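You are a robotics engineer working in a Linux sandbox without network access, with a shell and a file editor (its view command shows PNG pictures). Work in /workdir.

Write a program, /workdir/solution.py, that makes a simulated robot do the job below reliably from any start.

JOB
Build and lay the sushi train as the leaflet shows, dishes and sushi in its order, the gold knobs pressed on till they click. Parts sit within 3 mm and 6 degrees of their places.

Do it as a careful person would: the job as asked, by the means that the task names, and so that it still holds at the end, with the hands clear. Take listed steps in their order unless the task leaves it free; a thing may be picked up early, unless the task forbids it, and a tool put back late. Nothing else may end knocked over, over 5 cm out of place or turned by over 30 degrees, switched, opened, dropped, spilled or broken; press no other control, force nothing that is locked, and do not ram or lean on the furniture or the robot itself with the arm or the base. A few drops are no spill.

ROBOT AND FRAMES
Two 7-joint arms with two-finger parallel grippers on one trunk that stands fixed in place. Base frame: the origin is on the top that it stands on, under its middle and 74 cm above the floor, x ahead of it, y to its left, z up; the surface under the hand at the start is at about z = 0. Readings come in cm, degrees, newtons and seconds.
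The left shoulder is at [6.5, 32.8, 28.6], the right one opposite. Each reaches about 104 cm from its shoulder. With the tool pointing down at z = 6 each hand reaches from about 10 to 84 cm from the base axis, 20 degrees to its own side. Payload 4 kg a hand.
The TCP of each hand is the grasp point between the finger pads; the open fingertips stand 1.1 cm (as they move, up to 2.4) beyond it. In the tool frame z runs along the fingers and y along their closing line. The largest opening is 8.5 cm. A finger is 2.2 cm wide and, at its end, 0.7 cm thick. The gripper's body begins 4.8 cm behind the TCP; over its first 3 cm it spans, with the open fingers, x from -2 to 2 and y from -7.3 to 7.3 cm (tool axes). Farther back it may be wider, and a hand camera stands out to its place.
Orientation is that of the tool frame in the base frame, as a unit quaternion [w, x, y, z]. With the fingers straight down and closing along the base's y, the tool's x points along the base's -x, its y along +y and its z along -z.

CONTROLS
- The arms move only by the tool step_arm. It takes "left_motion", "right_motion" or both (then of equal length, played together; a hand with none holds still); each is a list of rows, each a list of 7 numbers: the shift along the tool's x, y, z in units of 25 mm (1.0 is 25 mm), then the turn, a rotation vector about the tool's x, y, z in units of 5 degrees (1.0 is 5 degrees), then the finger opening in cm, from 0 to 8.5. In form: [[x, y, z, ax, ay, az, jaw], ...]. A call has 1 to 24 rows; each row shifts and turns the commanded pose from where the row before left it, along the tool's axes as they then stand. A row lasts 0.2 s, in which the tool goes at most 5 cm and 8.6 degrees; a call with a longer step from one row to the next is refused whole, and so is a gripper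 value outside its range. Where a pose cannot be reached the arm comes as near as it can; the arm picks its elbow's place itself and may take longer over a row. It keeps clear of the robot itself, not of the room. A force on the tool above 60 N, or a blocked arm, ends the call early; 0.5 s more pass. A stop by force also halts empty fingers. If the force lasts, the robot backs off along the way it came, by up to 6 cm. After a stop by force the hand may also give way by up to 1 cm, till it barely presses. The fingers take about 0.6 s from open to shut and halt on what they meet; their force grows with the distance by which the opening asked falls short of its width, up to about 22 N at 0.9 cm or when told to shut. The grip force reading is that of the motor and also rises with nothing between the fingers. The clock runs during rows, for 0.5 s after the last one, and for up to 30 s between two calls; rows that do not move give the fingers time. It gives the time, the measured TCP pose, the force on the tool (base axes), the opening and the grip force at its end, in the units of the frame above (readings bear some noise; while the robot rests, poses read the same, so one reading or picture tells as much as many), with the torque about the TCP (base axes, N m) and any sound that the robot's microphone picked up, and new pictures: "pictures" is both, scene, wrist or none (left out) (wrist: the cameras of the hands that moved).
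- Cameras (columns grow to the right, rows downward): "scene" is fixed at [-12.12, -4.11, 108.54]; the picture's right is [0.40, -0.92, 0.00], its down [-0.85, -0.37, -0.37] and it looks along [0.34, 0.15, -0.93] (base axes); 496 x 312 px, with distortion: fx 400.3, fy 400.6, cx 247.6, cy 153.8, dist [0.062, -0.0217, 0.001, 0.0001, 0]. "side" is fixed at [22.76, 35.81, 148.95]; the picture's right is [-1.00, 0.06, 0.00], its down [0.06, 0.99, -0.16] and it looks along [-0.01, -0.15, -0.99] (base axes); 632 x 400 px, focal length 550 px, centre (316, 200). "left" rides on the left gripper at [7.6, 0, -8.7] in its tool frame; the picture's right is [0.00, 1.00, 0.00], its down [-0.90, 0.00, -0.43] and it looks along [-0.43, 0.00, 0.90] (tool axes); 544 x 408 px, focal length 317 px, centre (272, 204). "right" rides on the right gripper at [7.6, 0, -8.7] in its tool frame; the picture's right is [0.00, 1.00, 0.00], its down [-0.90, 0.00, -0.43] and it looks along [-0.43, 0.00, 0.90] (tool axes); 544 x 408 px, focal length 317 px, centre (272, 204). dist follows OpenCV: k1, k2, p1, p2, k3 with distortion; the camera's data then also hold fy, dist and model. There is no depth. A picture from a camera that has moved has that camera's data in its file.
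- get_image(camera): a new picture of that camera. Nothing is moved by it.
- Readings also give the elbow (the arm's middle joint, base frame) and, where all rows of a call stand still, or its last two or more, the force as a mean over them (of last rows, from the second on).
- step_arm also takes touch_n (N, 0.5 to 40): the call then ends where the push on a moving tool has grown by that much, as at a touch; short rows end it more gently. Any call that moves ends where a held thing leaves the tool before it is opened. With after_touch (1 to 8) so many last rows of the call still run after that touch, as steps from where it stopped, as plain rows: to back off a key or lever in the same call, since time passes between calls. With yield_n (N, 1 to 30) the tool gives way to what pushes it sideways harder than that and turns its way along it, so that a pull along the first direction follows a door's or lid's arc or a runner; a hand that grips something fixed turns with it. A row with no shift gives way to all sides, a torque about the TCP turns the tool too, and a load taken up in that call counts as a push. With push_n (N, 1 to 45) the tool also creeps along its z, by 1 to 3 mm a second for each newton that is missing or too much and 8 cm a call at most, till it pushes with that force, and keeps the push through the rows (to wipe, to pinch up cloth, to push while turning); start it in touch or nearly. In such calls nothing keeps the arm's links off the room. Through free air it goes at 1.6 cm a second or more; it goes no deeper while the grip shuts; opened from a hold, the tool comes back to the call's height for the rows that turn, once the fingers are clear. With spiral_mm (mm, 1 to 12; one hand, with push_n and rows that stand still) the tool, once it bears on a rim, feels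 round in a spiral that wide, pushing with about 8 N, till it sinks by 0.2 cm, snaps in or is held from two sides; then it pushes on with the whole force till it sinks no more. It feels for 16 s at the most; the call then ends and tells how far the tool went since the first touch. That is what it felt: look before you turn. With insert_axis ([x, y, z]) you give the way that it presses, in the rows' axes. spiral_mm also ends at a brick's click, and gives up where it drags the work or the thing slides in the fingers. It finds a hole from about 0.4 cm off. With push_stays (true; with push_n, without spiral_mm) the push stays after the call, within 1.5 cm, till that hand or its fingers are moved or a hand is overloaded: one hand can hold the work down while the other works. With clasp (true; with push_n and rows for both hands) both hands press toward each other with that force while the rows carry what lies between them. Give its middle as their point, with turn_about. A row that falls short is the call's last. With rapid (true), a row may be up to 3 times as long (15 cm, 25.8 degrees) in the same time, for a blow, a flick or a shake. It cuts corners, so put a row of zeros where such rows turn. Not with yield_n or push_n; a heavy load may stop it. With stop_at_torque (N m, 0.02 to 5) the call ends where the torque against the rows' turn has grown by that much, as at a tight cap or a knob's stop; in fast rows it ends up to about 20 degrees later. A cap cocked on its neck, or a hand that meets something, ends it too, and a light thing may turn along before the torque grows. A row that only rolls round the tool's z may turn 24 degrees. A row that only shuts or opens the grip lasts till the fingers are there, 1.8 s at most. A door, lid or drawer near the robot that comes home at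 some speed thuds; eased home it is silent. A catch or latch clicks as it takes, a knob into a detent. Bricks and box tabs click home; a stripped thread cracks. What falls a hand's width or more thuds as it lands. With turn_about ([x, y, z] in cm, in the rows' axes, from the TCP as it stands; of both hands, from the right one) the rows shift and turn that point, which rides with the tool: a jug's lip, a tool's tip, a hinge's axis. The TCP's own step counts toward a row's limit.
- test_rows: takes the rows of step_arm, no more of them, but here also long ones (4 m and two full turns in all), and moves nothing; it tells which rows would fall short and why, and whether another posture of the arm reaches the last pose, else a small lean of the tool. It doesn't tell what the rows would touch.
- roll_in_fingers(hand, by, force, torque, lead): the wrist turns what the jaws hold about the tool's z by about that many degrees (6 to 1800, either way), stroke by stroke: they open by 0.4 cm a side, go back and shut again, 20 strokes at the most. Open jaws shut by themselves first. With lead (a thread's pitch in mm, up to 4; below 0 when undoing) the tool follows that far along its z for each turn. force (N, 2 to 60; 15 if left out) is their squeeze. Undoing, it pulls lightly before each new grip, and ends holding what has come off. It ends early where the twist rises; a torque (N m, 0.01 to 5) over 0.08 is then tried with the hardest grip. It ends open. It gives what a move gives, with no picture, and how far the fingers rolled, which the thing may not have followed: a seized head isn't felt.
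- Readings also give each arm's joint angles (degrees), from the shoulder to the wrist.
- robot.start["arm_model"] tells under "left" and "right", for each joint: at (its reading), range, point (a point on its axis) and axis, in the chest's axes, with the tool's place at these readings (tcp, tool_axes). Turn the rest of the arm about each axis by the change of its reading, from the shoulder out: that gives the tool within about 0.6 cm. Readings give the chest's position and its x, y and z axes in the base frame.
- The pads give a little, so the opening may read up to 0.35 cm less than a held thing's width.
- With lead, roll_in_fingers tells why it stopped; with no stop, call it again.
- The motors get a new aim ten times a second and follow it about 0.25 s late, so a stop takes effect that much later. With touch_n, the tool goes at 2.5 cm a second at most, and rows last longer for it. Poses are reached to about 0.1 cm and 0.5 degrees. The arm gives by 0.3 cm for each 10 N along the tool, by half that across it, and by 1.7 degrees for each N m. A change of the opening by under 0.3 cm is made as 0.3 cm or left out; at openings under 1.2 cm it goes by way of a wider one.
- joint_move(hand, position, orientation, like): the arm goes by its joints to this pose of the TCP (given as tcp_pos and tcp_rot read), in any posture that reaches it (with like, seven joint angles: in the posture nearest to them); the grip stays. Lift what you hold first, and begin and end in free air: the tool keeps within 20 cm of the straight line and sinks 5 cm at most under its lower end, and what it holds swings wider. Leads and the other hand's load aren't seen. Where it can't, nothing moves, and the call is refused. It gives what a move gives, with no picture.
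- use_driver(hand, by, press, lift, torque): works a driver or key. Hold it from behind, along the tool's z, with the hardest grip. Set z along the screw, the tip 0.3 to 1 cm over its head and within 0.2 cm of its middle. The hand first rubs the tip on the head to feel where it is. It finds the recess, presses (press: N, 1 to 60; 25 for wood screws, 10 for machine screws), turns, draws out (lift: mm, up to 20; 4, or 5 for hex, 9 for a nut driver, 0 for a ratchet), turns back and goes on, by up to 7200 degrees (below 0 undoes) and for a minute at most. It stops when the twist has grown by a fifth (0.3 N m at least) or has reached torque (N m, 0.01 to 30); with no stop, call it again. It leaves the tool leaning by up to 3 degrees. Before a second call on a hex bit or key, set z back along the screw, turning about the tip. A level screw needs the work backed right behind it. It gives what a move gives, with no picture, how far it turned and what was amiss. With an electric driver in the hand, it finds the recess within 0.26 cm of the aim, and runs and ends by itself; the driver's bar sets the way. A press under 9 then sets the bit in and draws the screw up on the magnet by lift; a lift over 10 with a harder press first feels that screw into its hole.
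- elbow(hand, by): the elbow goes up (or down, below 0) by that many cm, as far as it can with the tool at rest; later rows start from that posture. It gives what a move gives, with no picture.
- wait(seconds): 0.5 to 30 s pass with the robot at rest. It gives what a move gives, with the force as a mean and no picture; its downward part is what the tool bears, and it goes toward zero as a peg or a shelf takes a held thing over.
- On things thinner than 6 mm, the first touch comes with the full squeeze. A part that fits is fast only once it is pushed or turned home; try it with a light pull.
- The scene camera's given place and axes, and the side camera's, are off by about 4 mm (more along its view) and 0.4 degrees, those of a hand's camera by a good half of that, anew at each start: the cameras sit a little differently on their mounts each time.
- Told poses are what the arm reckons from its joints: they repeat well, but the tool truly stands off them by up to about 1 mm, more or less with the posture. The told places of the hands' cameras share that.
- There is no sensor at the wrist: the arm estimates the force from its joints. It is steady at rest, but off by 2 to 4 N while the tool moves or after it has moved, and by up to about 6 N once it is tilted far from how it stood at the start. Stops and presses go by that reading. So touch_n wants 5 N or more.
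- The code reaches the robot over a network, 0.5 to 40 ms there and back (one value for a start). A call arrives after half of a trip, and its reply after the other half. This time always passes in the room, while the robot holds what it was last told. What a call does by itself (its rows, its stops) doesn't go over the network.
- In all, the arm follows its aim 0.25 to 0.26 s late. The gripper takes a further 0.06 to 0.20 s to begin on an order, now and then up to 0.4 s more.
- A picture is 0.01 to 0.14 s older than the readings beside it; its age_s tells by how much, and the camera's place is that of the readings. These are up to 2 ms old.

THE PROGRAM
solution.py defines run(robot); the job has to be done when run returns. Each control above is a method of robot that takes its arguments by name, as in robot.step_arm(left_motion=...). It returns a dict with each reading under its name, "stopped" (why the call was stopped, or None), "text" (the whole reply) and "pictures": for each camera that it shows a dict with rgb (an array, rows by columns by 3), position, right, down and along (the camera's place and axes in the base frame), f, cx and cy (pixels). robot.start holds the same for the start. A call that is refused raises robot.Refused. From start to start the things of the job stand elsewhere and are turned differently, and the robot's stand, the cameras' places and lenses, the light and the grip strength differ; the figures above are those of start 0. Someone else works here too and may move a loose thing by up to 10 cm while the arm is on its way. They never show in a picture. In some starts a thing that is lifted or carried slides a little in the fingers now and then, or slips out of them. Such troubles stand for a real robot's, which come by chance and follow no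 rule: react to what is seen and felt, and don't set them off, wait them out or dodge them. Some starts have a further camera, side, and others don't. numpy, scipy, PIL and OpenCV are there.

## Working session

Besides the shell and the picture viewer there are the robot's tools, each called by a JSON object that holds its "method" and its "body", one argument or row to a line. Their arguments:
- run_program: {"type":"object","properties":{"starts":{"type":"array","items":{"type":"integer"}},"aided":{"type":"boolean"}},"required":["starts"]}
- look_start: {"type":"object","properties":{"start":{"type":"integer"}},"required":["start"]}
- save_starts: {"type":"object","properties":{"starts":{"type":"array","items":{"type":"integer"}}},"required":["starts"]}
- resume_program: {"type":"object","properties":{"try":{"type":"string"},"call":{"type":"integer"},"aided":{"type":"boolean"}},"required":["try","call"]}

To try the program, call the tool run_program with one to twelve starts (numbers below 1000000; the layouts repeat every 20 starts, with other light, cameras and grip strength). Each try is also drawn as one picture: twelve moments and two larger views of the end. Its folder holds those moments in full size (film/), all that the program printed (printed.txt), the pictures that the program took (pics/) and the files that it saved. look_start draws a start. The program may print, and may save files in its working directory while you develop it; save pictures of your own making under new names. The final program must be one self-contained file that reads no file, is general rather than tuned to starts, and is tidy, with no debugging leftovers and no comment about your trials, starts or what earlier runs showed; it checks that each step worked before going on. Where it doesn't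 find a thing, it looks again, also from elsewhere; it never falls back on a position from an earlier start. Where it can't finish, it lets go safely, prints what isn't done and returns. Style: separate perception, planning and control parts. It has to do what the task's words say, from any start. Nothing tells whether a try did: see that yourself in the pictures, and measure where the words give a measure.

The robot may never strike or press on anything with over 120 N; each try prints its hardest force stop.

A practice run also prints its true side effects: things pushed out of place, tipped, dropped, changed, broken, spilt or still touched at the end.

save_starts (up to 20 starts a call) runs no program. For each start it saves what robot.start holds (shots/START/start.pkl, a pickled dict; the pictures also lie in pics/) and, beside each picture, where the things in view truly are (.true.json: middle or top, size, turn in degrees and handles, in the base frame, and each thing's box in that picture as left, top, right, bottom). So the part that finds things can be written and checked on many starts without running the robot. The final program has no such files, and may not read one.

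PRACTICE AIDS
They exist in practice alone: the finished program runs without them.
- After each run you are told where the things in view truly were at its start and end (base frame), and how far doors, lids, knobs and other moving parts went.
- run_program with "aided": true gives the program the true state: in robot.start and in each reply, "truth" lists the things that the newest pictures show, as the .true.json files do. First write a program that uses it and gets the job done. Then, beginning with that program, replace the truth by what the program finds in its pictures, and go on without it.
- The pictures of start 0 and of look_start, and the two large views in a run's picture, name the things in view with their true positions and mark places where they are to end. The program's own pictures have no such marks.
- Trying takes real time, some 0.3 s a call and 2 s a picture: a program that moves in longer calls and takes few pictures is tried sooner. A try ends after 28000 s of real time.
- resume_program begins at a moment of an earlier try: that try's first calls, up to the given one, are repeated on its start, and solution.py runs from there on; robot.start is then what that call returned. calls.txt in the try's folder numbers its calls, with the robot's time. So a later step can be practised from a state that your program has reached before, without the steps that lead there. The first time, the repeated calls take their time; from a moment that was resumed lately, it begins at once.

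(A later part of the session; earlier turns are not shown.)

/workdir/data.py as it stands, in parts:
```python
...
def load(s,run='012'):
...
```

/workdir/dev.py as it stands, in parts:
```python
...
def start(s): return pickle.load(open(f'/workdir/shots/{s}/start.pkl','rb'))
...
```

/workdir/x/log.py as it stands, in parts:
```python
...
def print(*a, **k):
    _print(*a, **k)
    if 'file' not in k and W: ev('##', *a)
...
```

```bash
cd /workdir && cat src/60_planning.py
```

```text
# ======================================================================================
# Planning: postures, routes, viewpoints and grasps
# ======================================================================================

SWIVELS = np.array([0, -15, 15, -30, 30, -48, 48])
HOVER, SPARES, RELEASE = 5.0, (1.6, 0.7), 0.7

Stance = namedtuple('Stance', 'hand tool joints')
Grasp = namedtuple('Grasp', 'part hand hold width opening hover')
Grasp.__doc__ = """hold: the part's pose in the tool frame; hover: the stance from which the hand comes at it."""


def crowding(gap, least, ample):
    """A cost that is zero for an ample gap, rises to one and is infinite below the least."""
    return np.where(gap < least, np.inf, np.clip((ample - gap) / (ample - least), 0, 1) ** 2)


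def leaning_cost(tools):
    """A cost that grows with the tool's lean from straight down, and is infinite beyond the most."""
    lean = 180 - tilt_of(tools)
    return np.where(lean < 63, lean / 40 + (lean / 48) ** 3, np.inf)


def cheapest(options, complaint):
    """Of pairs of a cost and a choice, the choice that costs least."""
    options = [option for option in options if np.isfinite(option[0])]
    if not options:
        raise NoWay(complaint)
    return min(options, key=lambda option: option[0])[1]


def shortest_path(lengths):
    """Nodes of the shortest way from node 0 to node 1, or None."""
    best, before = np.full(len(lengths), np.inf), {}
    best[0], waiting = 0, set(range(len(lengths)))
    while 1 in waiting:
        node = min(waiting, key=lambda k: best[k])
        if np.isinf(best[node]):
            return None
        waiting.remove(node)
        for k in np.flatnonzero(best[node] + lengths[node] < best):
            best[k], before[k] = best[node] + lengths[node, k], node
    path = [1]
    while path[0]:
        path.insert(0, int(before[path[0]]))
    return path


def load_spheres(kind, hold):
    """Spheres, in the tool frame, that cover a held part."""
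    rows = []
    for solid in placed(hold, kind.solids):
        half = solid.half + [solid.radius, solid.radius, 0]
        size = max(half.min(), 0.7)
        grids = [np.linspace(-1, 1, 2 * int(h / size) - 1) * (h - size) if h >= 2 * size else [0] for h in half]
        radius = np.linalg.norm(np.where(half >= 2 * size, np.minimum(half, size), half))
        rows += [(*centre, radius) for centre in apply(solid.pose, list(product(*grids)))]
    return np.array(rows)


def gripping(grip, azimuth, pitch, offset, depth):
    """The tool's pose(s) in the frame of a part that it grips."""
    return (grip.frame @ turn('z', azimuth) @ turn('y', pitch) @ DOWN
            @ shift(offset, 0, depth - fingertip(grip.width)))


def grip_styles(grip, pose, offsets):
    """The ways to use a grip from above, in batches with the plainest first: prices, holds and their styles.

    Holds of one style are alike when it comes to setting the part down.
    """
    rows = np.array(list(product(grip.azimuths, range(-180, 180, 10), offsets, grip.depths)))
    tools = gripping(grip, *rows.T)
    roll, ranks = np.abs(pose @ tools)[:, 2, 1], np.arange(len(rows)) % len(grip.depths)
    prices = leaning_cost(pose @ tools) + 8 * roll ** 2 + 4.8 * rows[:, 2] ** 2 + 0.8 * ranks
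    order = [k for k in np.argsort(prices.round(3), kind='stable') if np.isfinite(prices[k]) and roll[k] < 0.3]
    batches = [order[k:k + 24] for k in range(0, len(order), 24)]
    if tilt_of(pose) < 1:
        rows[:, 0] = grip.azimuths[0]
    return [(prices[batch], inverse(tools[batch]), rows[batch]) for batch in batches]


def end_grips(kind):
    """Grips across a part's height, for one that lies on its side."""
    if kind is SIGN:
        return [Grip(shift(x) @ turn('x', 90), kind.height, (0, 180), (0.4, 0.1)) for x in (-POST_Y, POST_Y)]
    return [Grip(turn('x', 90), kind.height, (0, 180), (0.35, 0.15))] if kind.height < 6 else []


def fittings(kind, goal):
    """Placements into a goal pose. A placement gives, for a hold, tool poses and what each of them costs."""
    poses = goal @ turn('z', np.arange(0, 360, kind.period or 15))
    return lambda hold: (poses @ inverse(hold), np.zeros(len(poses)))


class Planner:
    """Finds collision-free ways for either arm in the scene as it is believed to be."""

    def __init__(self, scene, arms, other_joints):
        """other_joints tells, for a hand, how its arm stands while the other one works."""
        self.scene, self.arms, self.other_joints = scene, arms, other_joints

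    def surroundings(self, hand):
        joints = self.other_joints(other(hand))
        return self.scene.room() + TRUNK + ([] if joints is None else arm_solids(other(hand), joints))

    def limb_gap(self, hand, joints):
        elbow, wrist, tool = forward_kinematics(hand, joints)
        gap = clearance(self.surroundings(hand) + [TABLE], limb_centres(hand, elbow, wrist), LIMB_RADIUS)
        return np.minimum(gap, folding_gap(hand, elbow, tool) - 1)

    def postures(self, hand, tools):
        """Joint angles (n x k x 7) and a cost (n) for n straight moves through k tool poses each."""
        joints = inverse_kinematics(hand, tools[:, None], SWIVELS[:, None])
        valid = (np.ptp(joints, axis=2) < 45).all(-1)
        for barred in self.arms.refused[hand]:
            valid &= np.abs(joints[:, :, 0] - barred).max(-1) > 10
        cost = np.full(valid.shape, np.inf)
        if valid.any():
            spare = np.minimum(joints[valid] - JOINT_LOW, JOINT_HIGH - joints[valid]).min((1, 2))
            cost[valid] = 2 * crowding(self.limb_gap(hand, joints[valid]).min(1), 1.0, 5) + crowding(spare, 0, 12)
        cost += (SWIVELS / 50) ** 2
        return joints[np.arange(len(tools)), cost.argmin(1)], cost.min(1)

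    def hand_cost(self, hand, tools, opening, things, least=0.15, ample=1.0):
        """Cost of the hand's nearness to anything at each tool pose."""
        spheres = hand_spheres(opening)
        centres, radii = apply(tools, spheres[:, :3]), spheres[:, 3]
        body = np.where(spheres[:, 2] < -4, 0.35, 0.0)
        return (crowding(clearance(things, centres, radii + body, ample), least, ample)
                + crowding(clearance(self.surroundings(hand), centres, radii + 3 * body, 2.0), 0.3, 2.0)
                + crowding(clearance(self.scene.ground(), centres, radii + body, 0.4), 0.08, 0.2))

    def effort(self, hand, joints):
        return np.abs(joints - self.arms.joints(hand)).max(-1) / 180

    def stance(self, hand, tools):
        """The easiest stance at one of some tool poses."""
        joints, cost = self.postures(hand, tools[:, None])
        return cheapest([(c, Stance(hand, tool, q[0])) for c, tool, q in zip(cost, tools, joints)],
                        f'no posture for the {hand} arm')

    def parking(self, hand):
        places = self.scene.board @ shift(np.array([-3, 1, -7]), 47 * SIDE[hand], 22)
        return self.stance(hand, places @ turn('z', 180) @ DOWN)

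    def swing_gap(self, hand, start, end, spheres, solids):
        """Least gap at each sample of a move that is straight in the joints."""
        steps = np.linspace(0, 1, 3 + int(np.abs(end - start)[:6].max() / 1.2 + abs(end - start)[6] / 6))
        joints = start + steps[:, None] * (end - start)
        centres = apply(forward_kinematics(hand, joints)[2], spheres[:, :3])
        return np.minimum(clearance(solids, centres, spheres[:, 3], 2.0), self.limb_gap(hand, joints))

    def route(self, goal, spheres):
        """Stances to swing through, so that the spheres on the tool and the arm stay clear."""
        hand = goal.hand
        solids = self.scene.things() + self.scene.ground() + self.surroundings(hand)
        nodes, verdicts = [Stance(hand, self.arms.tool(hand), self.arms.joints(hand)), goal], {}
        ends = [self.swing_gap(hand, end.joints, end.joints, spheres, solids)[0] for end in nodes]

        def clear(i, j):
            if (i, j) not in verdicts:
                least = min([1.5] + [ends[k] - 0.15 for k in (i, j) if k < 2])
                gaps = self.swing_gap(hand, nodes[i].joints, nodes[j].joints, spheres, solids)
                verdicts[i, j] = verdicts[j, i] = gaps.min() >= least and np.median(gaps) >= min(least + 0.7, 1.5)
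            return verdicts[i, j]

        if clear(0, 1):
            return [goal]
        for scatter in (0, 12, 25):
            nodes += self.waypoints(*nodes[:2], scatter, spheres, solids)
            joints = np.array([node.joints for node in nodes])
            places = np.array([origin(node.tool) for node in nodes])
            lengths = (np.abs(joints[:, None] - joints).max(-1) + 25 + places[:, 2] / 2
                       + np.linalg.norm(places[:, None] - places, axis=-1))
            for edge in verdicts:
                lengths[edge] += 0 if verdicts[edge] else np.inf
            for _ in range(150):
                path = shortest_path(lengths)
                if not path:
                    break
                blocked = next((edge for edge in zip(path, path[1:]) if not clear(*edge)), None)
                if blocked is None:
                    return [nodes[k] for k in path[1:]]
                lengths[blocked] = lengths[blocked[::-1]] = np.inf
        self.arms.refused[hand].append(goal.joints)
        raise Barred(f'no clear route for the {hand} hand')

    def waypoints(self, start, goal, scatter, spheres, solids):
        """Free stances above a move's ends, between them and on the way so far or, with scatter, anywhere round it."""
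        hand, tools = goal.hand, []
        if scatter:
            shares = np.clip(RANDOM.uniform(-0.3, 1.3, (400, 1)), 0, 1)
            joints = start.joints + shares * (goal.joints - start.joints) + RANDOM.normal(0, scatter, (400, 7))
            joints = joints[((joints > JOINT_LOW + 3) & (joints < JOINT_HIGH - 3)).all(1)]
        else:
            middle = (origin(start.tool) + origin(goal.tool)) / 2
            for end in (start.tool, goal.tool):
                level = turn('z', heading_of(end[:3, 1]) - 90) @ DOWN
                tools += [moved_to(end, [*end[:2, 3], z]) for z in (17, 21.5, 26, 30) if z > end[2, 3] + 1]
                tools += [raised(end, 4), raised(end, -5), raised(end, -11)]
                for x, y in (middle[:2], end[:2, 3] - [7, 0], (self.scene.board[0, 3] - 10, middle[1]),
                             (self.scene.board[0, 3] - 12, end[1, 3])):
                    tools += [moved_to(level, [x, y, height]) for height in (15, 20, 24, 28)]
            joints, cost = self.postures(hand, np.array(tools)[:, None])
            joints = np.vstack([stance.joints for stance in self.arms.trail[hand][-8:]] + [joints[np.isfinite(cost), 0]])
        tools = forward_kinematics(hand, joints)[2]
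        gaps = np.minimum(clearance(solids, apply(tools, spheres[:, :3]), spheres[:, 3], 2.0), self.limb_gap(hand, joints))
        fit = (gaps > 1.7) & (tools[:, 2, 2] < -0.45) & (tools[:, 2, 3] < 34)
        for barred in self.arms.refused[hand]:
            fit &= np.abs(joints - barred).max(-1) > 10
        return [Stance(hand, tool, q) for tool, q in zip(tools[fit][:45], joints[fit])]

    def viewpoint(self, target, reach, hands=HANDS, best_slant=20, headings=range(0, 360, 20), apart=(), part=None):
        """A stance from which a hand's camera sees the target, from a direction unlike those in apart."""
        heading, slant, stretch = np.array(list(product(headings, (-15, 0, 10, 20, 30, 42, 55), (1, 1.2, 1.45)))).T
        tools = turn('z', heading) @ turn('y', 25.5 - slant) @ DOWN
        cameras = tools @ CAMERA_MOUNT
        sight = unit(cameras[:, :3, 2] - 0.05 * cameras[:, :3, 1])
        tools = moved_to(tools, target - (reach * stretch)[:, None] * sight - origin(cameras))
        rays = target - sight[:, None] * np.linspace(2.2, 15, 20)[:, None]
        common = 3 * (stretch - 1) + 4 * np.clip(1.2 - clearance(self.scene.things(part), rays, 0, 1.2), 0, 1.5)
        common += ((slant - best_slant) / 22) ** 2
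        for direction in apart:
            common += 16 * np.clip(sight @ unit(direction) - 0.75, 0, 1)
        options = []
        for hand in hands:
            joints, cost = self.postures(hand, tools[:, None])
            fit = np.isfinite(cost)
            if fit.any():
                cost = (cost + common + self.effort(hand, joints[:, 0]))[fit] + self.hand_cost(
                    hand, tools[fit], self.arms.jaw[hand], self.scene.things(), 1.5, 3.0)
                cost += self.crossing(hand, target)
                options.append((cost.min(), Stance(hand, tools[fit][cost.argmin()], joints[fit][cost.argmin(), 0])))
        return cheapest(options, 'no place to look from')

    def crossing(self, hand, point):
        """Cost of reaching over to the other hand's side."""
        return 0.04 * max(0, -SIDE[hand] * (point[1] - self.scene.board[1, 3]))

    def descents(self, hand, tools, width, spare, rise, things, own=()):
        """Cost and hover joints of coming straight down to each tool pose, with the jaws round a part and in sight."""
        joints, cost = self.postures(hand, np.stack([raised(tools, rise), tools], 1))
        for height, opening, solids in ((0, width, things), (0, width + spare, things),
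                                        (rise / 3, width + spare, things), (rise, width + spare, [*things, *own])):
            fit = np.isfinite(cost)
            if fit.any():
                cost[fit] += self.hand_cost(hand, raised(tools[fit], height), opening, solids)
        tips, eyes = apply(tools, fingertip(width) * EZ), origin(raised(tools, rise) @ CAMERA_MOUNT)
        rays = np.concatenate([np.linspace(start, eyes, 12, axis=1)[:, 3:] for start in (tips, tips + rise * EZ)], 1)
        return cost + np.clip(1.2 - clearance(things, rays, 0.0, 1.2), 0, 2), joints[:, 0]

    def deliveries(self, part, hand, hold, width, placements, rise):
        """Tool poses that set a held part down, their costs and the joints that hover above them."""
        tools, costs = placements(hold)
        costs = costs + leaning_cost(tools)
        fit = np.isfinite(costs)
        if not fit.any():
            return tools[:0], costs[:0], []
        cost, joints = self.descents(hand, tools[fit], width, RELEASE, rise, self.scene.things(part))
        return tools[fit], cost + costs[fit], joints

    def delivery(self, grasp, placements, rise):
        """The stance from which a held part is lowered by rise into the best of some placements."""
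        tools, costs, joints = self.deliveries(grasp.part, grasp.hand, grasp.hold, grasp.width, placements, rise)
        return cheapest([(cost + self.effort(grasp.hand, q), Stance(grasp.hand, raised(tool, rise), q))
                         for tool, cost, q in zip(tools, costs, joints)], f'no way to set the {grasp.part.name} down')

    def grasp(self, part, grips, placements=None, rise=HOVER, offsets=(0, -0.5, 0.5), spares=SPARES):
        """The best grasp of a part that also suits one of the placements.

        offsets: from the middle of the pads; spares: how much wider than the part the jaws may come down.
        """
        things, options = self.scene.things(part), [(np.inf, None)]
        poses = [part.pose] + [part.pose @ turn('x', 180)] * bool(part.kind.flips and tilt_of(part.pose) > 45)

        @lru_cache(maxsize=None)
        def onward_cost(hand, number, *style):
            hold = inverse(gripping(grips[number], *style))
            return min(self.deliveries(part, hand, hold, grips[number].width, placements, rise)[1], default=np.inf)

        batches = [(*batch, number, pose) for number, grip in enumerate(grips) for pose in poses
                   for batch in grip_styles(grip, pose, offsets)]
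        for (prices, holds, styles, number, pose), hand, spare in product(
                sorted(batches, key=lambda batch: batch[0][0]), HANDS, spares):
            width, prices = grips[number].width, prices + self.crossing(hand, origin(pose)) + 0.7 * (spare < 1)
            if prices[0] >= options[-1][0]:
                continue
            tools = pose @ inverse(holds)
            costs, joints = self.descents(hand, tools, width, spare, HOVER, things, part.solids())
            costs = np.nan_to_num(costs + prices + self.effort(hand, joints), nan=np.inf, posinf=np.inf)
            for k in np.argsort(costs):
                if costs[k] < options[-1][0] and placements:
                    costs[k] += onward_cost(hand, number, *styles[k])
                if costs[k] < options[-1][0]:
                    hover = Stance(hand, raised(tools[k], HOVER), joints[k])
                    options.append((costs[k], Grasp(part, hand, holds[k], width, width + spare, hover)))
        return cheapest(options, f'no way to grasp the {part.name}')

    def free_spots(self, part, near, count=4):
        """Points on the board with the most room round them, and a cost for each."""
        grid = np.array([(x, s * y, BOARD_TOP) for x in range(-11, 12, 2) for y in range(19, 36, 2) for s in (-1, 1)])
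        points = apply(self.scene.board, grid)
        room = clearance(self.scene.things(part), points[:, None] + EZ / 2, 0.0, 9.0)
        costs = (9 - room) / 3 + np.linalg.norm(points - near, axis=1) / 25
        costs += np.clip(part.radius + 2 - (BOARD_HALF - np.abs(grid[:, :2])).min(1), 0, 9) / 6
        spots = []
        for k in np.argsort(costs):
            if len(spots) < count and all(np.linalg.norm(points[k] - point) > 6.5 for point, _ in spots):
                spots.append((points[k], costs[k] / 2))
        return spots

    def restings(self, part, near, up=EZ):
        """Placements on a free spot of the board, with about this direction of the part upward."""
        things, spots = self.scene.things(part), self.free_spots(part, near)
        heading, lean = np.array(list(product(range(0, 360, 30), range(-60, 61, 10)))).T
        turns = turn('z', heading) @ turn('y', lean) @ DOWN
        foot = part.hull[part.hull[:, 2] < part.hull[:, 2].min() + 0.02]
        slack = 0.6 * np.degrees(np.arctan2(foot[:, 1].max(), part.kind.height / 2)) if up[2] > 0.9 else 15

        def placements(hold):
            misses = np.degrees(np.arccos(np.clip((turns @ hold)[:, 2, :3] @ up, -1, 1))) / slack
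            poses = np.concatenate([moved_to(turns[misses < 1] @ hold, point) for point, _ in spots])
            costs = np.concatenate([2 * misses[misses < 1] ** 2 + cost for _, cost in spots])
            if len(poses):
                poses = raised(poses, BOARD_TOP - apply(poses, part.hull)[..., 2].min(1))
                points = apply(poses, part.hull[::4])
                costs += crowding(clearance(things, points, 0.0, 3.0), 1.2, 3.0)
                costs[(self.scene.level(points, 1.5) != BOARD_TOP).any(1)] = np.inf
            return poses @ inverse(hold), costs

        return placements

    def righting(self, part):
        """A grasp and placements that stand a part upright on the board or, failing that, bring it into the open."""
        near, up = origin(part.pose), part.pose[2, :3]
        choices = [(part.kind.grips, EZ)]
        if tilt_of(part.pose) > 150 and part.kind.name != 'dish':
            choices += [(part.kind.grips, EY), (part.kind.grips, EX)]
        if tilt_of(part.pose) > 45:
            choices += [(part.kind.grips, up), (end_grips(part.kind), up)]
        for offsets, (grips, way) in product(((0, -0.5, 0.5), (-0.85, 0.85)), choices):
            placements = self.restings(part, near, way)
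            try:
                return self.grasp(part, grips, placements, offsets=offsets), placements
            except NoWay:
                continue
        raise NoWay(f'no way to grasp the {part.name}')

    def dragging(self, part):
        """A stance with the shut fingers above a part that lies hemmed in, and a shift that draws it into the open."""
        points, ways, things = apply(part.pose, part.hull), circle(3, 0, 16), self.scene.things(part)
        solids = things + self.scene.room() + TRUNK + MOUNTS + self.scene.ground()[1:] * (points[:, 2].min() < 1)
        way = ways[sum(clearance(solids, points + share * ways[:, None]) / share for share in (0.3, 1)).argmax()]
        top = part.pose[2, 3] + 0.25 if part.kind is SIGN else points[:, 2].max()
        tools = shift(*part.pose[:2, 3], top + fingertip(0)) @ turn('z', np.arange(0, 360, 15)) @ DOWN
        options = []
        for hand in HANDS:
            costs, joints = self.descents(hand, tools, 0, 0, HOVER, things)
            costs += self.descents(hand, shift(*way) @ tools, 0, 0, HOVER, things)[0] + self.effort(hand, joints)
            options += [(cost, Stance(hand, raised(tool, HOVER), q)) for cost, tool, q in zip(costs, tools, joints)]
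        return cheapest(options, f'no way to get at the {part.name}'), way

    def handover(self, grasp):
        """A stance that offers the sign, held by a tube's ends, and the other hand's hold of its panel there."""
        giver, taker, grip = grasp.hand, other(grasp.hand), SIGN.grips[0]
        points = [point for point, _ in self.free_spots(grasp.part, origin(self.arms.tool(giver)))]
        poses = np.array([shift(*point[:2], z) @ turn('z', heading) @ turn('x', roll) for point in points
                          for z in (9, 14) for heading in range(0, 360, 15) for roll in (-45, 45)])
        poses = poses[(poses[:, 1, 2] * SIDE[taker] > 0.5) & ((poses @ inverse(grasp.hold))[:, 2, 2] < -0.5)]
        things, giving = self.scene.things(), poses @ inverse(grasp.hold)
        joints, common = self.postures(giver, np.stack([giving, giving @ shift(z=-HOVER)], 1))
        common += (self.hand_cost(giver, giving, grasp.opening, things, 1.0, 3.0) + poses[:, 2, 3] / 10
                   + crowding(clearance(things, apply(poses, grasp.part.hull[::4])), 1.5, 3.0))
        options = []
        for azimuth in grip.azimuths:
            hold = inverse(gripping(grip, azimuth, 0, 0, grip.depths[0]))
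            taking = poses @ inverse(hold)
            costs = (common + self.postures(taker, np.stack([taking @ shift(z=-HOVER), taking], 1))[1]
                     + self.hand_cost(taker, taking, 3.0, things, 1.0, 3.0))
            options += [(cost, (Stance(giver, tool, q[0]), hold)) for cost, tool, q in zip(costs, giving, joints)]
        return cheapest(options, 'no place to hand the sign over')
```

```bash
cd /workdir && ls runs/030_start33; cat runs/030_start33/printed.txt; head -c 9000 runs/030_start33/events.txt
```

```text
calls.txt
events.txt
film
film.png
log.pkl
pics
printed.txt
solution.py
swings.txt
soy flask: the soy flask is a little off from where it was seen
left sleeve: the left sleeve is not where it was seen
blue dish: the blue dish does not go into its place
the soy flask is not clearly seen in its place
the soy flask is not clearly seen in its place
the sushi train is built and laid
   1.1    ! step_arm stopped in row 3 (left hand): the force on the tool passed its limit at 60 N (the readings are from after the stop); the commanded pose is now the measured one None
   2.1    ! step_arm stopped in row 3 (right hand): the arm was blocked; the commanded pose is now the measured one None
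  48.6 site [33.84 -4.1  -0.  ] 0.13 [('left sleeve', 90), ('sign', 87)]
  48.6 pick soy flask right [-19.51  21.83   1.8 ] tilt 0 lean 0 open 1.6 #10
  77.1 ## soy flask: the soy flask is a little off from where it was seen
  77.1 pick soy flask right [-19.6   21.13   1.8 ] tilt 0 lean 0 open 1.6 #11
  87.3    got 1.97 29.1
  95.0    lower 0.5 F [-0.9, -0.1, 1.7] stop 
  98.7    lower 0.42 F [0.7, 0.4, 0.3] stop 
 102.1    sits soy flask False None #14 cpu14
 104.3    sits soy flask False None #15 cpu14
 104.3 search ['soy flask'] #16
 247.0 pick left post left [ 3.07 34.61  7.1 ] tilt 0 lean 0 open 1.6 #41
 261.4    got 1.01 38.6
 270.9    lower 0.03 F [0.4, 2.7, 4.0]  
 272.9    lower 0.3 F [0.7, 0.9, 4.5] stop 
 276.6    sits left post True (array([0.01, 0.02]), np.float64(0.0)) #44 cpu38
 276.6 pick right post left [ 2.96 28.41  7.1 ] tilt 0 lean 0 open 1.6 #45
 289.9    got 1.01 38.2
 297.9    lower 0.0 F [0.7, -0.1, 3.0]  
 299.9    lower 0.34 F [1.1, 0.5, 3.9] stop 
 303.2    sits right post True (array([0., 0.]), np.float64(0.0)) #48 cpu39
 315.9 inspect left sleeve [ 4.42 41.14  0.89] 90 #50
 315.9 pick left sleeve left [ 4.42 41.14  0.89] tilt 90 lean 40 open 1.6 #51
 323.9 ## left sleeve: the left sleeve is not where it was seen
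 323.9 search ['left sleeve'] #52
 330.5 inspect left sleeve [ 5.33 47.45  0.89] 90 #53
 330.5 pick left sleeve left [ 5.33 47.45  0.89] tilt 90 lean 20 open 1.6 #54
 343.6    got 1.8 33.2
 357.8    lower 0.48 F [0.0, 0.3, 2.7] stop 
 360.4 pick left sleeve left [-10.98  31.01   3.2 ] tilt 0 lean 20 open 1.6 #56
 379.6    got 1.73 23.3
 389.1    lower -0.09 F [1.6, 0.0, 4.3]  
 395.2    lower 0.25 F [1.4, -0.5, 3.2] stop 
 399.2    sits left sleeve True (array([0.03, 0.  ]), np.float64(0.0)) #59 cpu46
 409.0 inspect right sleeve [10.47 40.25  1.5 ] 0 #61
 409.0 pick right sleeve left [10.47 40.25  1.5 ] tilt 0 lean 20 open 1.6 #62
 421.4    got 1.73 23.4
 432.2    lower 0.0 F [-0.4, 0.2, 2.5]  
 438.2    lower 0.33 F [-0.3, -0.3, 3.7] stop 
 442.2    sits right sleeve True (array([-0.01, -0.1 ]), np.float64(0.0)) #65 cpu48
 452.2 inspect sign [16.44 27.6   1.87] 92 #67
 452.2 pick sign left [16.44 27.6   1.87] tilt 92 lean 14 open 1.6 #68
 469.1    got 4.61 23.0
 504.5 handed over
 517.2    lower 0.48 F [0.5, -0.7, 0.5] stop 
 519.9 pick sign left [-0.99 23.    4.  ] tilt 0 lean 0 open 1.6 #72
 540.1    got 0.48 36.0
 550.0    lower 0.01 F [1.3, -0.2, 2.4]  
 554.6    lower 0.32 F [1.3, -0.4, 3.6] stop 
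 558.1    sits sign True (array([ 0.05, -0.13]), np.float64(-0.2)) #75 cpu52
 558.1 pick left knob left [11.81 12.52  2.8 ] tilt 0 lean 0 open 1.6 #76
 571.8    got 1.99 33.9
 580.4    lower 0.04 F [0.4, -0.9, 3.5]  
 581.9    lower 0.43 F [0.9, 0.2, 11.2]  
 592.3    ! step_arm stopped in row 19 (left hand): the force on the tool changed by as much as was asked; the commanded pose now lies on the row's line, as far along as the tool got snap
 592.3    lower 2.08 F [0.2, 0.6, 6.2] stop snap
 594.1    sits left knob True (array([ 0.1, -0.2]), np.float64(0.0)) #79 cpu52
 594.1 pick right knob left [11.67 18.27  2.8 ] tilt 0 lean 0 open 1.6 #80
 607.3    got 1.99 34.6
 617.9    lower 0.1 F [-0.3, 0.3, 4.9]  
 619.6    lower 0.53 F [0.3, 0.2, 12.9]  
 630.3    ! step_arm stopped in row 20 (left hand): the force on the tool changed by as much as was asked; the commanded pose now lies on the row's line, as far along as the tool got snap
 630.3    lower 2.07 F [1.1, 0.8, 3.9] stop snap
 632.1    sits right knob True (array([0.1 , 0.01]), np.float64(0.0)) #83 cpu53
 632.1 pick red dish right [  9.04 -26.04   2.35] tilt 0 lean 10 open 1.6 #84
 650.6    got 3.55 29.5
 664.1    lower 0.28 F [-0.3, 1.1, 2.5] stop 
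 667.4    sits red dish True (array([ 0.03, -0.03]), np.float64(0.0)) #87 cpu56
 667.4 pick blue dish left [-11.41   7.73   2.35] tilt 0 lean 0 open 1.6 #88
 692.0    got 3.55 30.4
 698.8    lower 0.5 F [0.5, -2.8, 3.8] stop 
 702.6    lower 0.55 F [1.4, -0.5, 3.4] stop 
 706.5    lower 0.47 F [0.0, -0.1, 2.4] stop 
 710.2    lower 0.53 F [2.4, -0.3, 3.9] stop 
 713.9    lower 0.53 F [0.9, 0.1, 2.7] stop 
 717.5    lower 0.56 F [0.8, 0.6, 2.4] stop 
 721.2    lower 0.55 F [1.4, -0.5, 1.9] stop 
 723.1 ## blue dish: the blue dish does not go into its place
 732.1    lower 0.44 F [0.2, -1.4, 2.5] stop 
 734.8 pick blue dish left [-10.99  21.01   2.35] tilt 0 lean 10 open 1.6 #91
 745.9    got 3.6 30.4
 761.2    lower 0.26 F [0.4, 0.5, 6.0]  
 765.0    sits blue dish True (array([ 0.06, -0.03]), np.float64(0.0)) #94 cpu59
 765.0 pick white dish left [ -4.5  -19.63   2.35] tilt 0 lean 0 open 1.6 #95
 780.9    got 3.6 30.4
 792.0    lower 0.19 F [-0.2, -0.4, 6.0]  
 795.4    sits white dish True (array([-0.07, -0.07]), np.float64(0.0)) #98 cpu61
 811.0 inspect green dish [-14.35 -22.82   2.35] 0 #100
 811.0 pick green dish left [-14.35 -22.82   2.35] tilt 0 lean 0 open 1.6 #101
 833.7    got 3.55 23.3
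 849.6    lower 0.44 F [1.0, -1.2, 8.1]  
 853.6    sits green dish True (array([ 0.07, -0.15]), np.float64(0.0)) #104 cpu63
 863.7 inspect black dish [-17.    -1.63   0.65] 0 #106
 863.7 pick black dish left [-17.    -1.63   0.65] tilt 0 lean 10 open 1.6 #107
 879.2    got 3.53 22.5
 890.5    lower 0.3 F [0.8, 0.5, 1.4] stop 
 893.8    sits black dish True (array([ 0.08, -0.1 ]), np.float64(0.0)) #110 cpu66
 893.8 pick egg sushi right [ -2.25 -26.13   2.5 ] tilt 0 lean 0 open 1.6 #111
 913.5    got 1.25 15.3
 924.4    lower 0.03 F [-0.8, -0.3, 1.2]  
 927.8    sits egg sushi True (array([-0.04, -0.02]), np.float64(-1.1)) #114 cpu68
 939.2 inspect carrot sushi [ 13.95 -16.07   2.5 ] 0 #116
 939.2 pick carrot sushi left [ 13.95 -16.07   2.5 ] tilt 0 lean 0 open 1.6 #117
 963.6    got 2.23 10.9
 972.7    lower 0.04 F [1.3, -0.2, 1.7]  
 976.3    sits carrot sushi True (array([-0.01,  0.06]), np.float64(-1.4)) #120 cpu71
 976.3 pick roll sushi right [  3.55 -27.32   2.45] tilt 0 lean 0 open 1.6 #121
 994.6    soft 1.61 1.61
 996.9    got 1.61 1.6
1009.6    lower 0.03 F [0.7, 0.0, 0.7]  
1013.0    sits roll sushi True (array([ 0.04, -0.05]), np.float64(0.0)) #124 cpu72
1013.0 pick beetroot sushi right [ 11.34 -10.64   2.5 ] tilt 0 lean 0 open 1.6 #125
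1031.2    got 2.23 9.7
1040.5    lower 0.06 F [0.0, -0.9, 0.1]  
1043.8    sits beetroot sushi True (array([0.08, 0.11]), np.float64(0.0)) #128 cpu73
1054.4 inspect cucumber sushi [ 11.94 -38.36   2.5 ] 0 #130
1054.4 pick cucumber sushi right [ 11.94 -38.36   2.5 ] tilt 0 lean 0 open 1.6 #131
1066.2    got 1.25 14.1
1085.5    lower -0.03 F [0.4, 1.0, 2.1]  
1088.9    sits cucumber sushi True (array([0.01, 0.1 ]), np.float64(0.7)) #134 cpu74
1107.2    sits review soy flask False None #136 cpu75
1107.2    sits review soy flask False None #136 cpu75
1110.8    sits soy flask False None #137 cpu75
1110.8 search ['soy flask'] #138
1254.5    sits review left post False None #162 cpu95
1260.7 ## the soy flask is not clearly seen in its place
1260.7 ## the soy flask is not clearly seen in its place
1260.7 ## the sushi train is built and laid
1260.7 end 389 MB 163 shots
```

View /workdir/runs/030_start33/film.png

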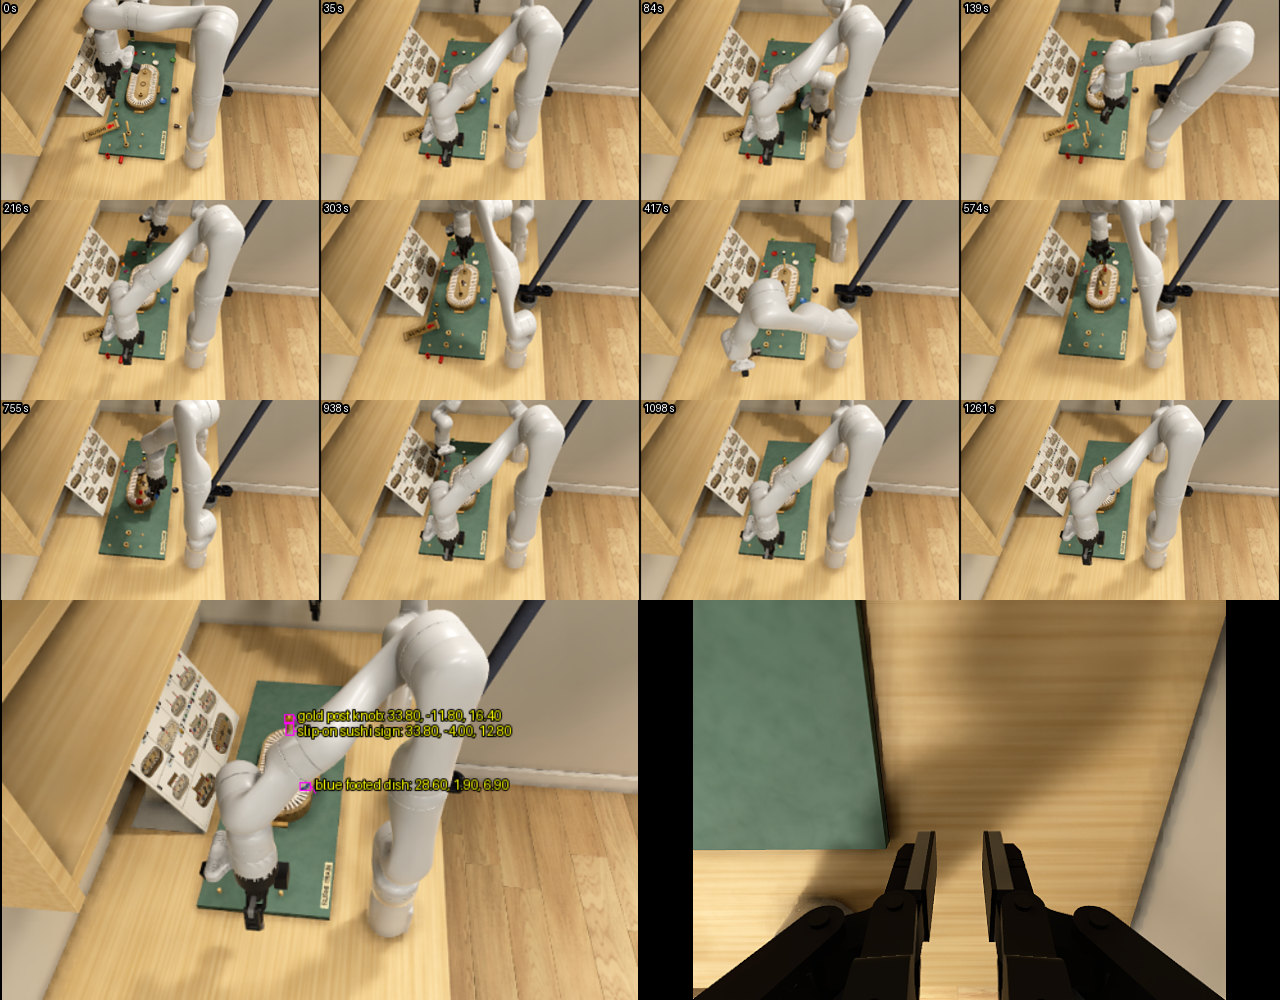

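```bash
cd /workdir && head -c 2500 runs/030_start33/calls.txt; ls runs/030_start33/pics | head; python3 - <<'E'
import pickle
for s in range(40):
    d=pickle.load(open(f'shots/{s}/start.pkl','rb'))
    print(s, d['left_tcp_pos'], d['left_elbow'], d['right_tcp_pos'], d['right_elbow'], 'side' in d['pictures'])
E
```

```text
1 1.1 s step_arm
2 2.1 s step_arm
3 10.1 s joint_move
4 11.9 s joint_move
5 17.1 s joint_move
6 17.8 s step_arm
7 19.5 s joint_move
8 20.2 s step_arm
9 26.2 s joint_move
10 27.0 s step_arm
11 28.5 s joint_move
12 29.2 s step_arm
13 35.2 s joint_move
14 37.0 s joint_move
15 37.7 s step_arm
16 39.7 s joint_move
17 40.5 s step_arm
18 45.2 s joint_move
19 46.0 s step_arm
20 47.9 s joint_move
21 48.6 s step_arm
22 61.7 s step_arm
23 68.3 s joint_move
24 73.1 s joint_move
25 76.4 s joint_move
26 77.1 s step_arm
27 78.5 s step_arm
28 79.3 s joint_move
29 80.0 s step_arm
30 81.2 s step_arm
31 83.8 s step_arm
32 85.1 s step_arm
33 85.8 s step_arm
34 87.3 s step_arm
35 88.9 s joint_move
36 90.4 s joint_move
37 91.2 s step_arm
38 93.0 s step_arm
39 95.0 s step_arm
40 95.9 s step_arm
41 96.9 s step_arm
42 98.7 s step_arm
43 99.9 s step_arm
44 101.4 s step_arm
45 102.1 s step_arm
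46 103.6 s joint_move
47 104.3 s step_arm
48 106.0 s step_arm
49 107.5 s joint_move
50 108.2 s step_arm
51 112.8 s joint_move
52 113.6 s step_arm
53 116.0 s joint_move
54 116.8 s step_arm
55 122.2 s joint_move
56 123.0 s step_arm
57 126.3 s joint_move
58 127.0 s step_arm
59 131.1 s joint_move
60 133.7 s joint_move
61 135.5 s joint_move
62 136.2 s step_arm
63 138.8 s joint_move
64 139.6 s step_arm
65 144.8 s joint_move
66 145.6 s step_arm
67 148.1 s joint_move
68 148.8 s step_arm
69 154.8 s joint_move
70 155.5 s step_arm
71 162.4 s joint_move
72 163.1 s step_arm
73 166.4 s joint_move
74 167.1 s step_arm
75 170.1 s joint_move
76 170.8 s step_arm
77 177.8 s joint_move
78 179.5 s joint_move
79 180.2 s step_arm
80 185.5 s joint_move
81 186.2 s step_arm
82 189.2 s joint_move
83 189.9 s step_arm
84 193.2 s joint_move
85 194.0 s step_arm
86 201.9 s joint_move
87 202.7 s step_arm
88 211.6 s joint_move
89 212.3 s step_arm
90 216.4 s joint_move
91 217.2 s step_arm
92 221.9 s joint_move
93 222.7 s step_arm
94 226.7 s joint_move
95 229.5 s joint_move
96 230.2 s step_arm
97 237.4 s joint_move
98 238.2 s step_arm
99 241.6 s joint_move
100 242.4 s step_arm
101 246.3 s joint_move
102 247.0 s step_arm
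103 250.5 s step_arm
104 251.5 s joint_move
105 253.3 s joint_move
106 254.0 s step_arm
107 255.3 s step_arm
108 257.8 s step_arm
109 259.1 s step_arm
110 259.8 s step_arm
111 261.4 s step_arm
112 262.7 s joint_move
113 265.4 s joint_move
114 266.1 s step_arm
115 267.8 s step_arm
116 270.9 s step_arm
117 272.9 s step_arm
118 274.4 s step_arm
119 275.9 s step_arm
120 276.6 s step_arm
121 278.0 s step_arm
122 280.0 000_left.json
000_left.png
000_right.json
000_right.png
000_scene.json
000_scene.png
000_side.json
000_side.png
001_scene.json
001_scene.png
0 [35.21, 29.58, 32.06] [13.49, 52.3, 65.2] [45.64, -5.75, 24.96] [24.27, -26.5, 65.91] True
1 [34.5, 14.96, 37.95] [8.71, 33.01, 70.59] [35.93, -11.12, 37.96] [12.2, -31.71, 70.19] True
2 [45.82, 29.27, 24.96] [21.9, 47.69, 64.7] [36.93, -7.23, 37.94] [13.2, -27.9, 69.69] True
3 [39.85, 23.05, 29.03] [12.3, 34.5, 70.2] [34.36, -15.15, 37.95] [8.49, -32.91, 70.6] True
4 [28.06, 36.42, 32.53] [5.6, 58.3, 62.2] [37.17, 5.49, 24.97] [19.3, -18.4, 65.81] True
5 [40.42, 22.11, 24.95] [19.32, 42.49, 67.4] [41.94, -18.85, 24.97] [19.7, -37.4, 68.1] True
6 [35.94, 11.07, 37.93] [12.39, 31.8, 70.2] [45.41, -29.85, 28.22] [23.8, -52.7, 61.31] True
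7 [33.74, 16.65, 37.92] [7.11, 33.21, 70.6] [34.27, -15.6, 37.96] [8.09, -33.0, 70.6] True
8 [36.06, 10.85, 36.08] [12.3, 31.3, 70.19] [34.04, -15.91, 37.93] [7.81, -33.11, 70.6] True
9 [40.32, 36.35, 29.03] [11.12, 30.92, 70.32] [37.54, 2.65, 24.93] [18.41, -19.89, 66.6] True
10 [39.7, 23.14, 28.41] [26.59, 51.71, 60.21] [35.95, -11.12, 37.94] [12.3, -31.81, 70.18] True
11 [36.91, 7.35, 37.97] [13.4, 28.29, 69.71] [32.28, -19.28, 37.98] [4.7, -34.3, 70.59] True
12 [34.56, 14.79, 36.64] [9.3, 33.2, 70.5] [35.32, -13.03, 37.96] [10.4, -32.21, 70.42] True
13 [46.08, 28.83, 24.95] [19.11, 39.41, 68.0] [37.37, -4.17, 27.81] [16.7, -25.7, 68.61] True
14 [37.23, 5.03, 24.92] [17.3, 25.79, 68.48] [29.47, -23.37, 37.39] [3.19, -40.51, 69.89] True
15 [35.47, 12.7, 37.92] [11.11, 32.51, 70.31] [33.76, -16.6, 37.88] [7.09, -33.1, 70.61] True
16 [49.75, 34.57, 24.97] [24.67, 16.59, 62.5] [35.81, -11.62, 38.0] [11.49, -31.71, 70.3] True
17 [43.3, 15.49, 24.95] [17.2, 27.49, 68.8] [41.98, -18.74, 24.96] [20.19, -38.0, 67.91] True
18 [33.35, 17.2, 37.93] [6.51, 33.41, 70.69] [43.6, -14.58, 27.35] [20.51, -33.6, 68.12] True
19 [36.0, 10.75, 37.61] [12.4, 31.41, 70.09] [32.61, -18.73, 37.96] [5.17, -34.0, 70.59] True
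20 [34.48, 30.37, 37.98] [12.8, 52.79, 65.08] [37.51, -2.99, 30.12] [14.8, -23.4, 68.59] True
21 [32.89, 18.28, 37.97] [5.6, 33.8, 70.7] [33.75, -16.71, 36.65] [7.1, -33.18, 70.59] True
22 [46.24, 28.56, 27.39] [23.39, 49.51, 63.2] [44.85, -10.23, 27.38] [26.79, -35.01, 65.12] True
23 [41.93, 18.87, 27.61] [17.52, 35.7, 69.0] [34.84, -14.15, 37.94] [9.7, -32.87, 70.49] True
24 [16.36, 65.71, 37.94] [5.39, 36.2, 70.51] [37.61, 0.57, 24.96] [18.09, -21.3, 67.21] True
25 [32.83, 18.24, 26.94] [8.52, 33.5, 70.6] [35.99, -11.05, 24.98] [15.4, -30.59, 69.5] True
26 [36.26, 9.92, 35.94] [9.49, 26.19, 69.99] [32.14, -19.59, 38.0] [4.4, -34.49, 70.61] True
27 [35.49, 12.36, 37.94] [11.02, 31.89, 70.39] [35.4, -12.79, 38.0] [10.5, -32.09, 70.4] True
28 [34.94, 14.07, 37.93] [9.91, 33.0, 70.51] [33.79, -16.52, 37.99] [7.1, -33.21, 70.6] True
29 [33.97, 42.41, 37.96] [4.11, 32.71, 70.59] [37.47, 3.56, 27.69] [17.5, -19.38, 66.69] True
30 [40.1, 22.62, 28.81] [24.3, 49.67, 62.59] [36.33, -9.57, 37.96] [13.09, -30.71, 70.01] True
31 [36.88, 7.47, 37.94] [13.09, 27.88, 69.7] [40.26, -22.32, 27.85] [18.1, -42.87, 67.72] True
32 [33.41, 17.45, 37.96] [6.4, 33.4, 70.69] [43.36, -15.25, 27.23] [20.5, -34.52, 68.1] True
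33 [38.02, 25.89, 37.99] [7.59, 33.89, 70.59] [36.75, -7.97, 37.93] [13.31, -28.8, 69.8] True
34 [37.0, 6.88, 24.96] [16.69, 27.11, 68.9] [26.68, -26.6, 34.85] [5.71, -50.0, 67.1] True
35 [34.98, 13.82, 37.64] [10.21, 32.99, 70.5] [33.54, -17.04, 37.96] [6.7, -33.28, 70.71] True
36 [45.9, 29.09, 24.96] [20.39, 44.3, 66.51] [35.67, -11.86, 33.66] [12.4, -32.33, 70.21] True
37 [33.55, 17.07, 29.0] [8.79, 33.4, 70.59] [42.25, -18.36, 24.95] [19.71, -36.49, 68.22] True
38 [33.68, 16.83, 37.98] [6.91, 33.2, 70.71] [40.2, -22.22, 28.75] [14.6, -37.72, 69.51] True
39 [35.68, 11.87, 36.96] [11.71, 32.11, 70.31] [34.53, -14.93, 37.91] [8.79, -32.81, 70.61] True
```

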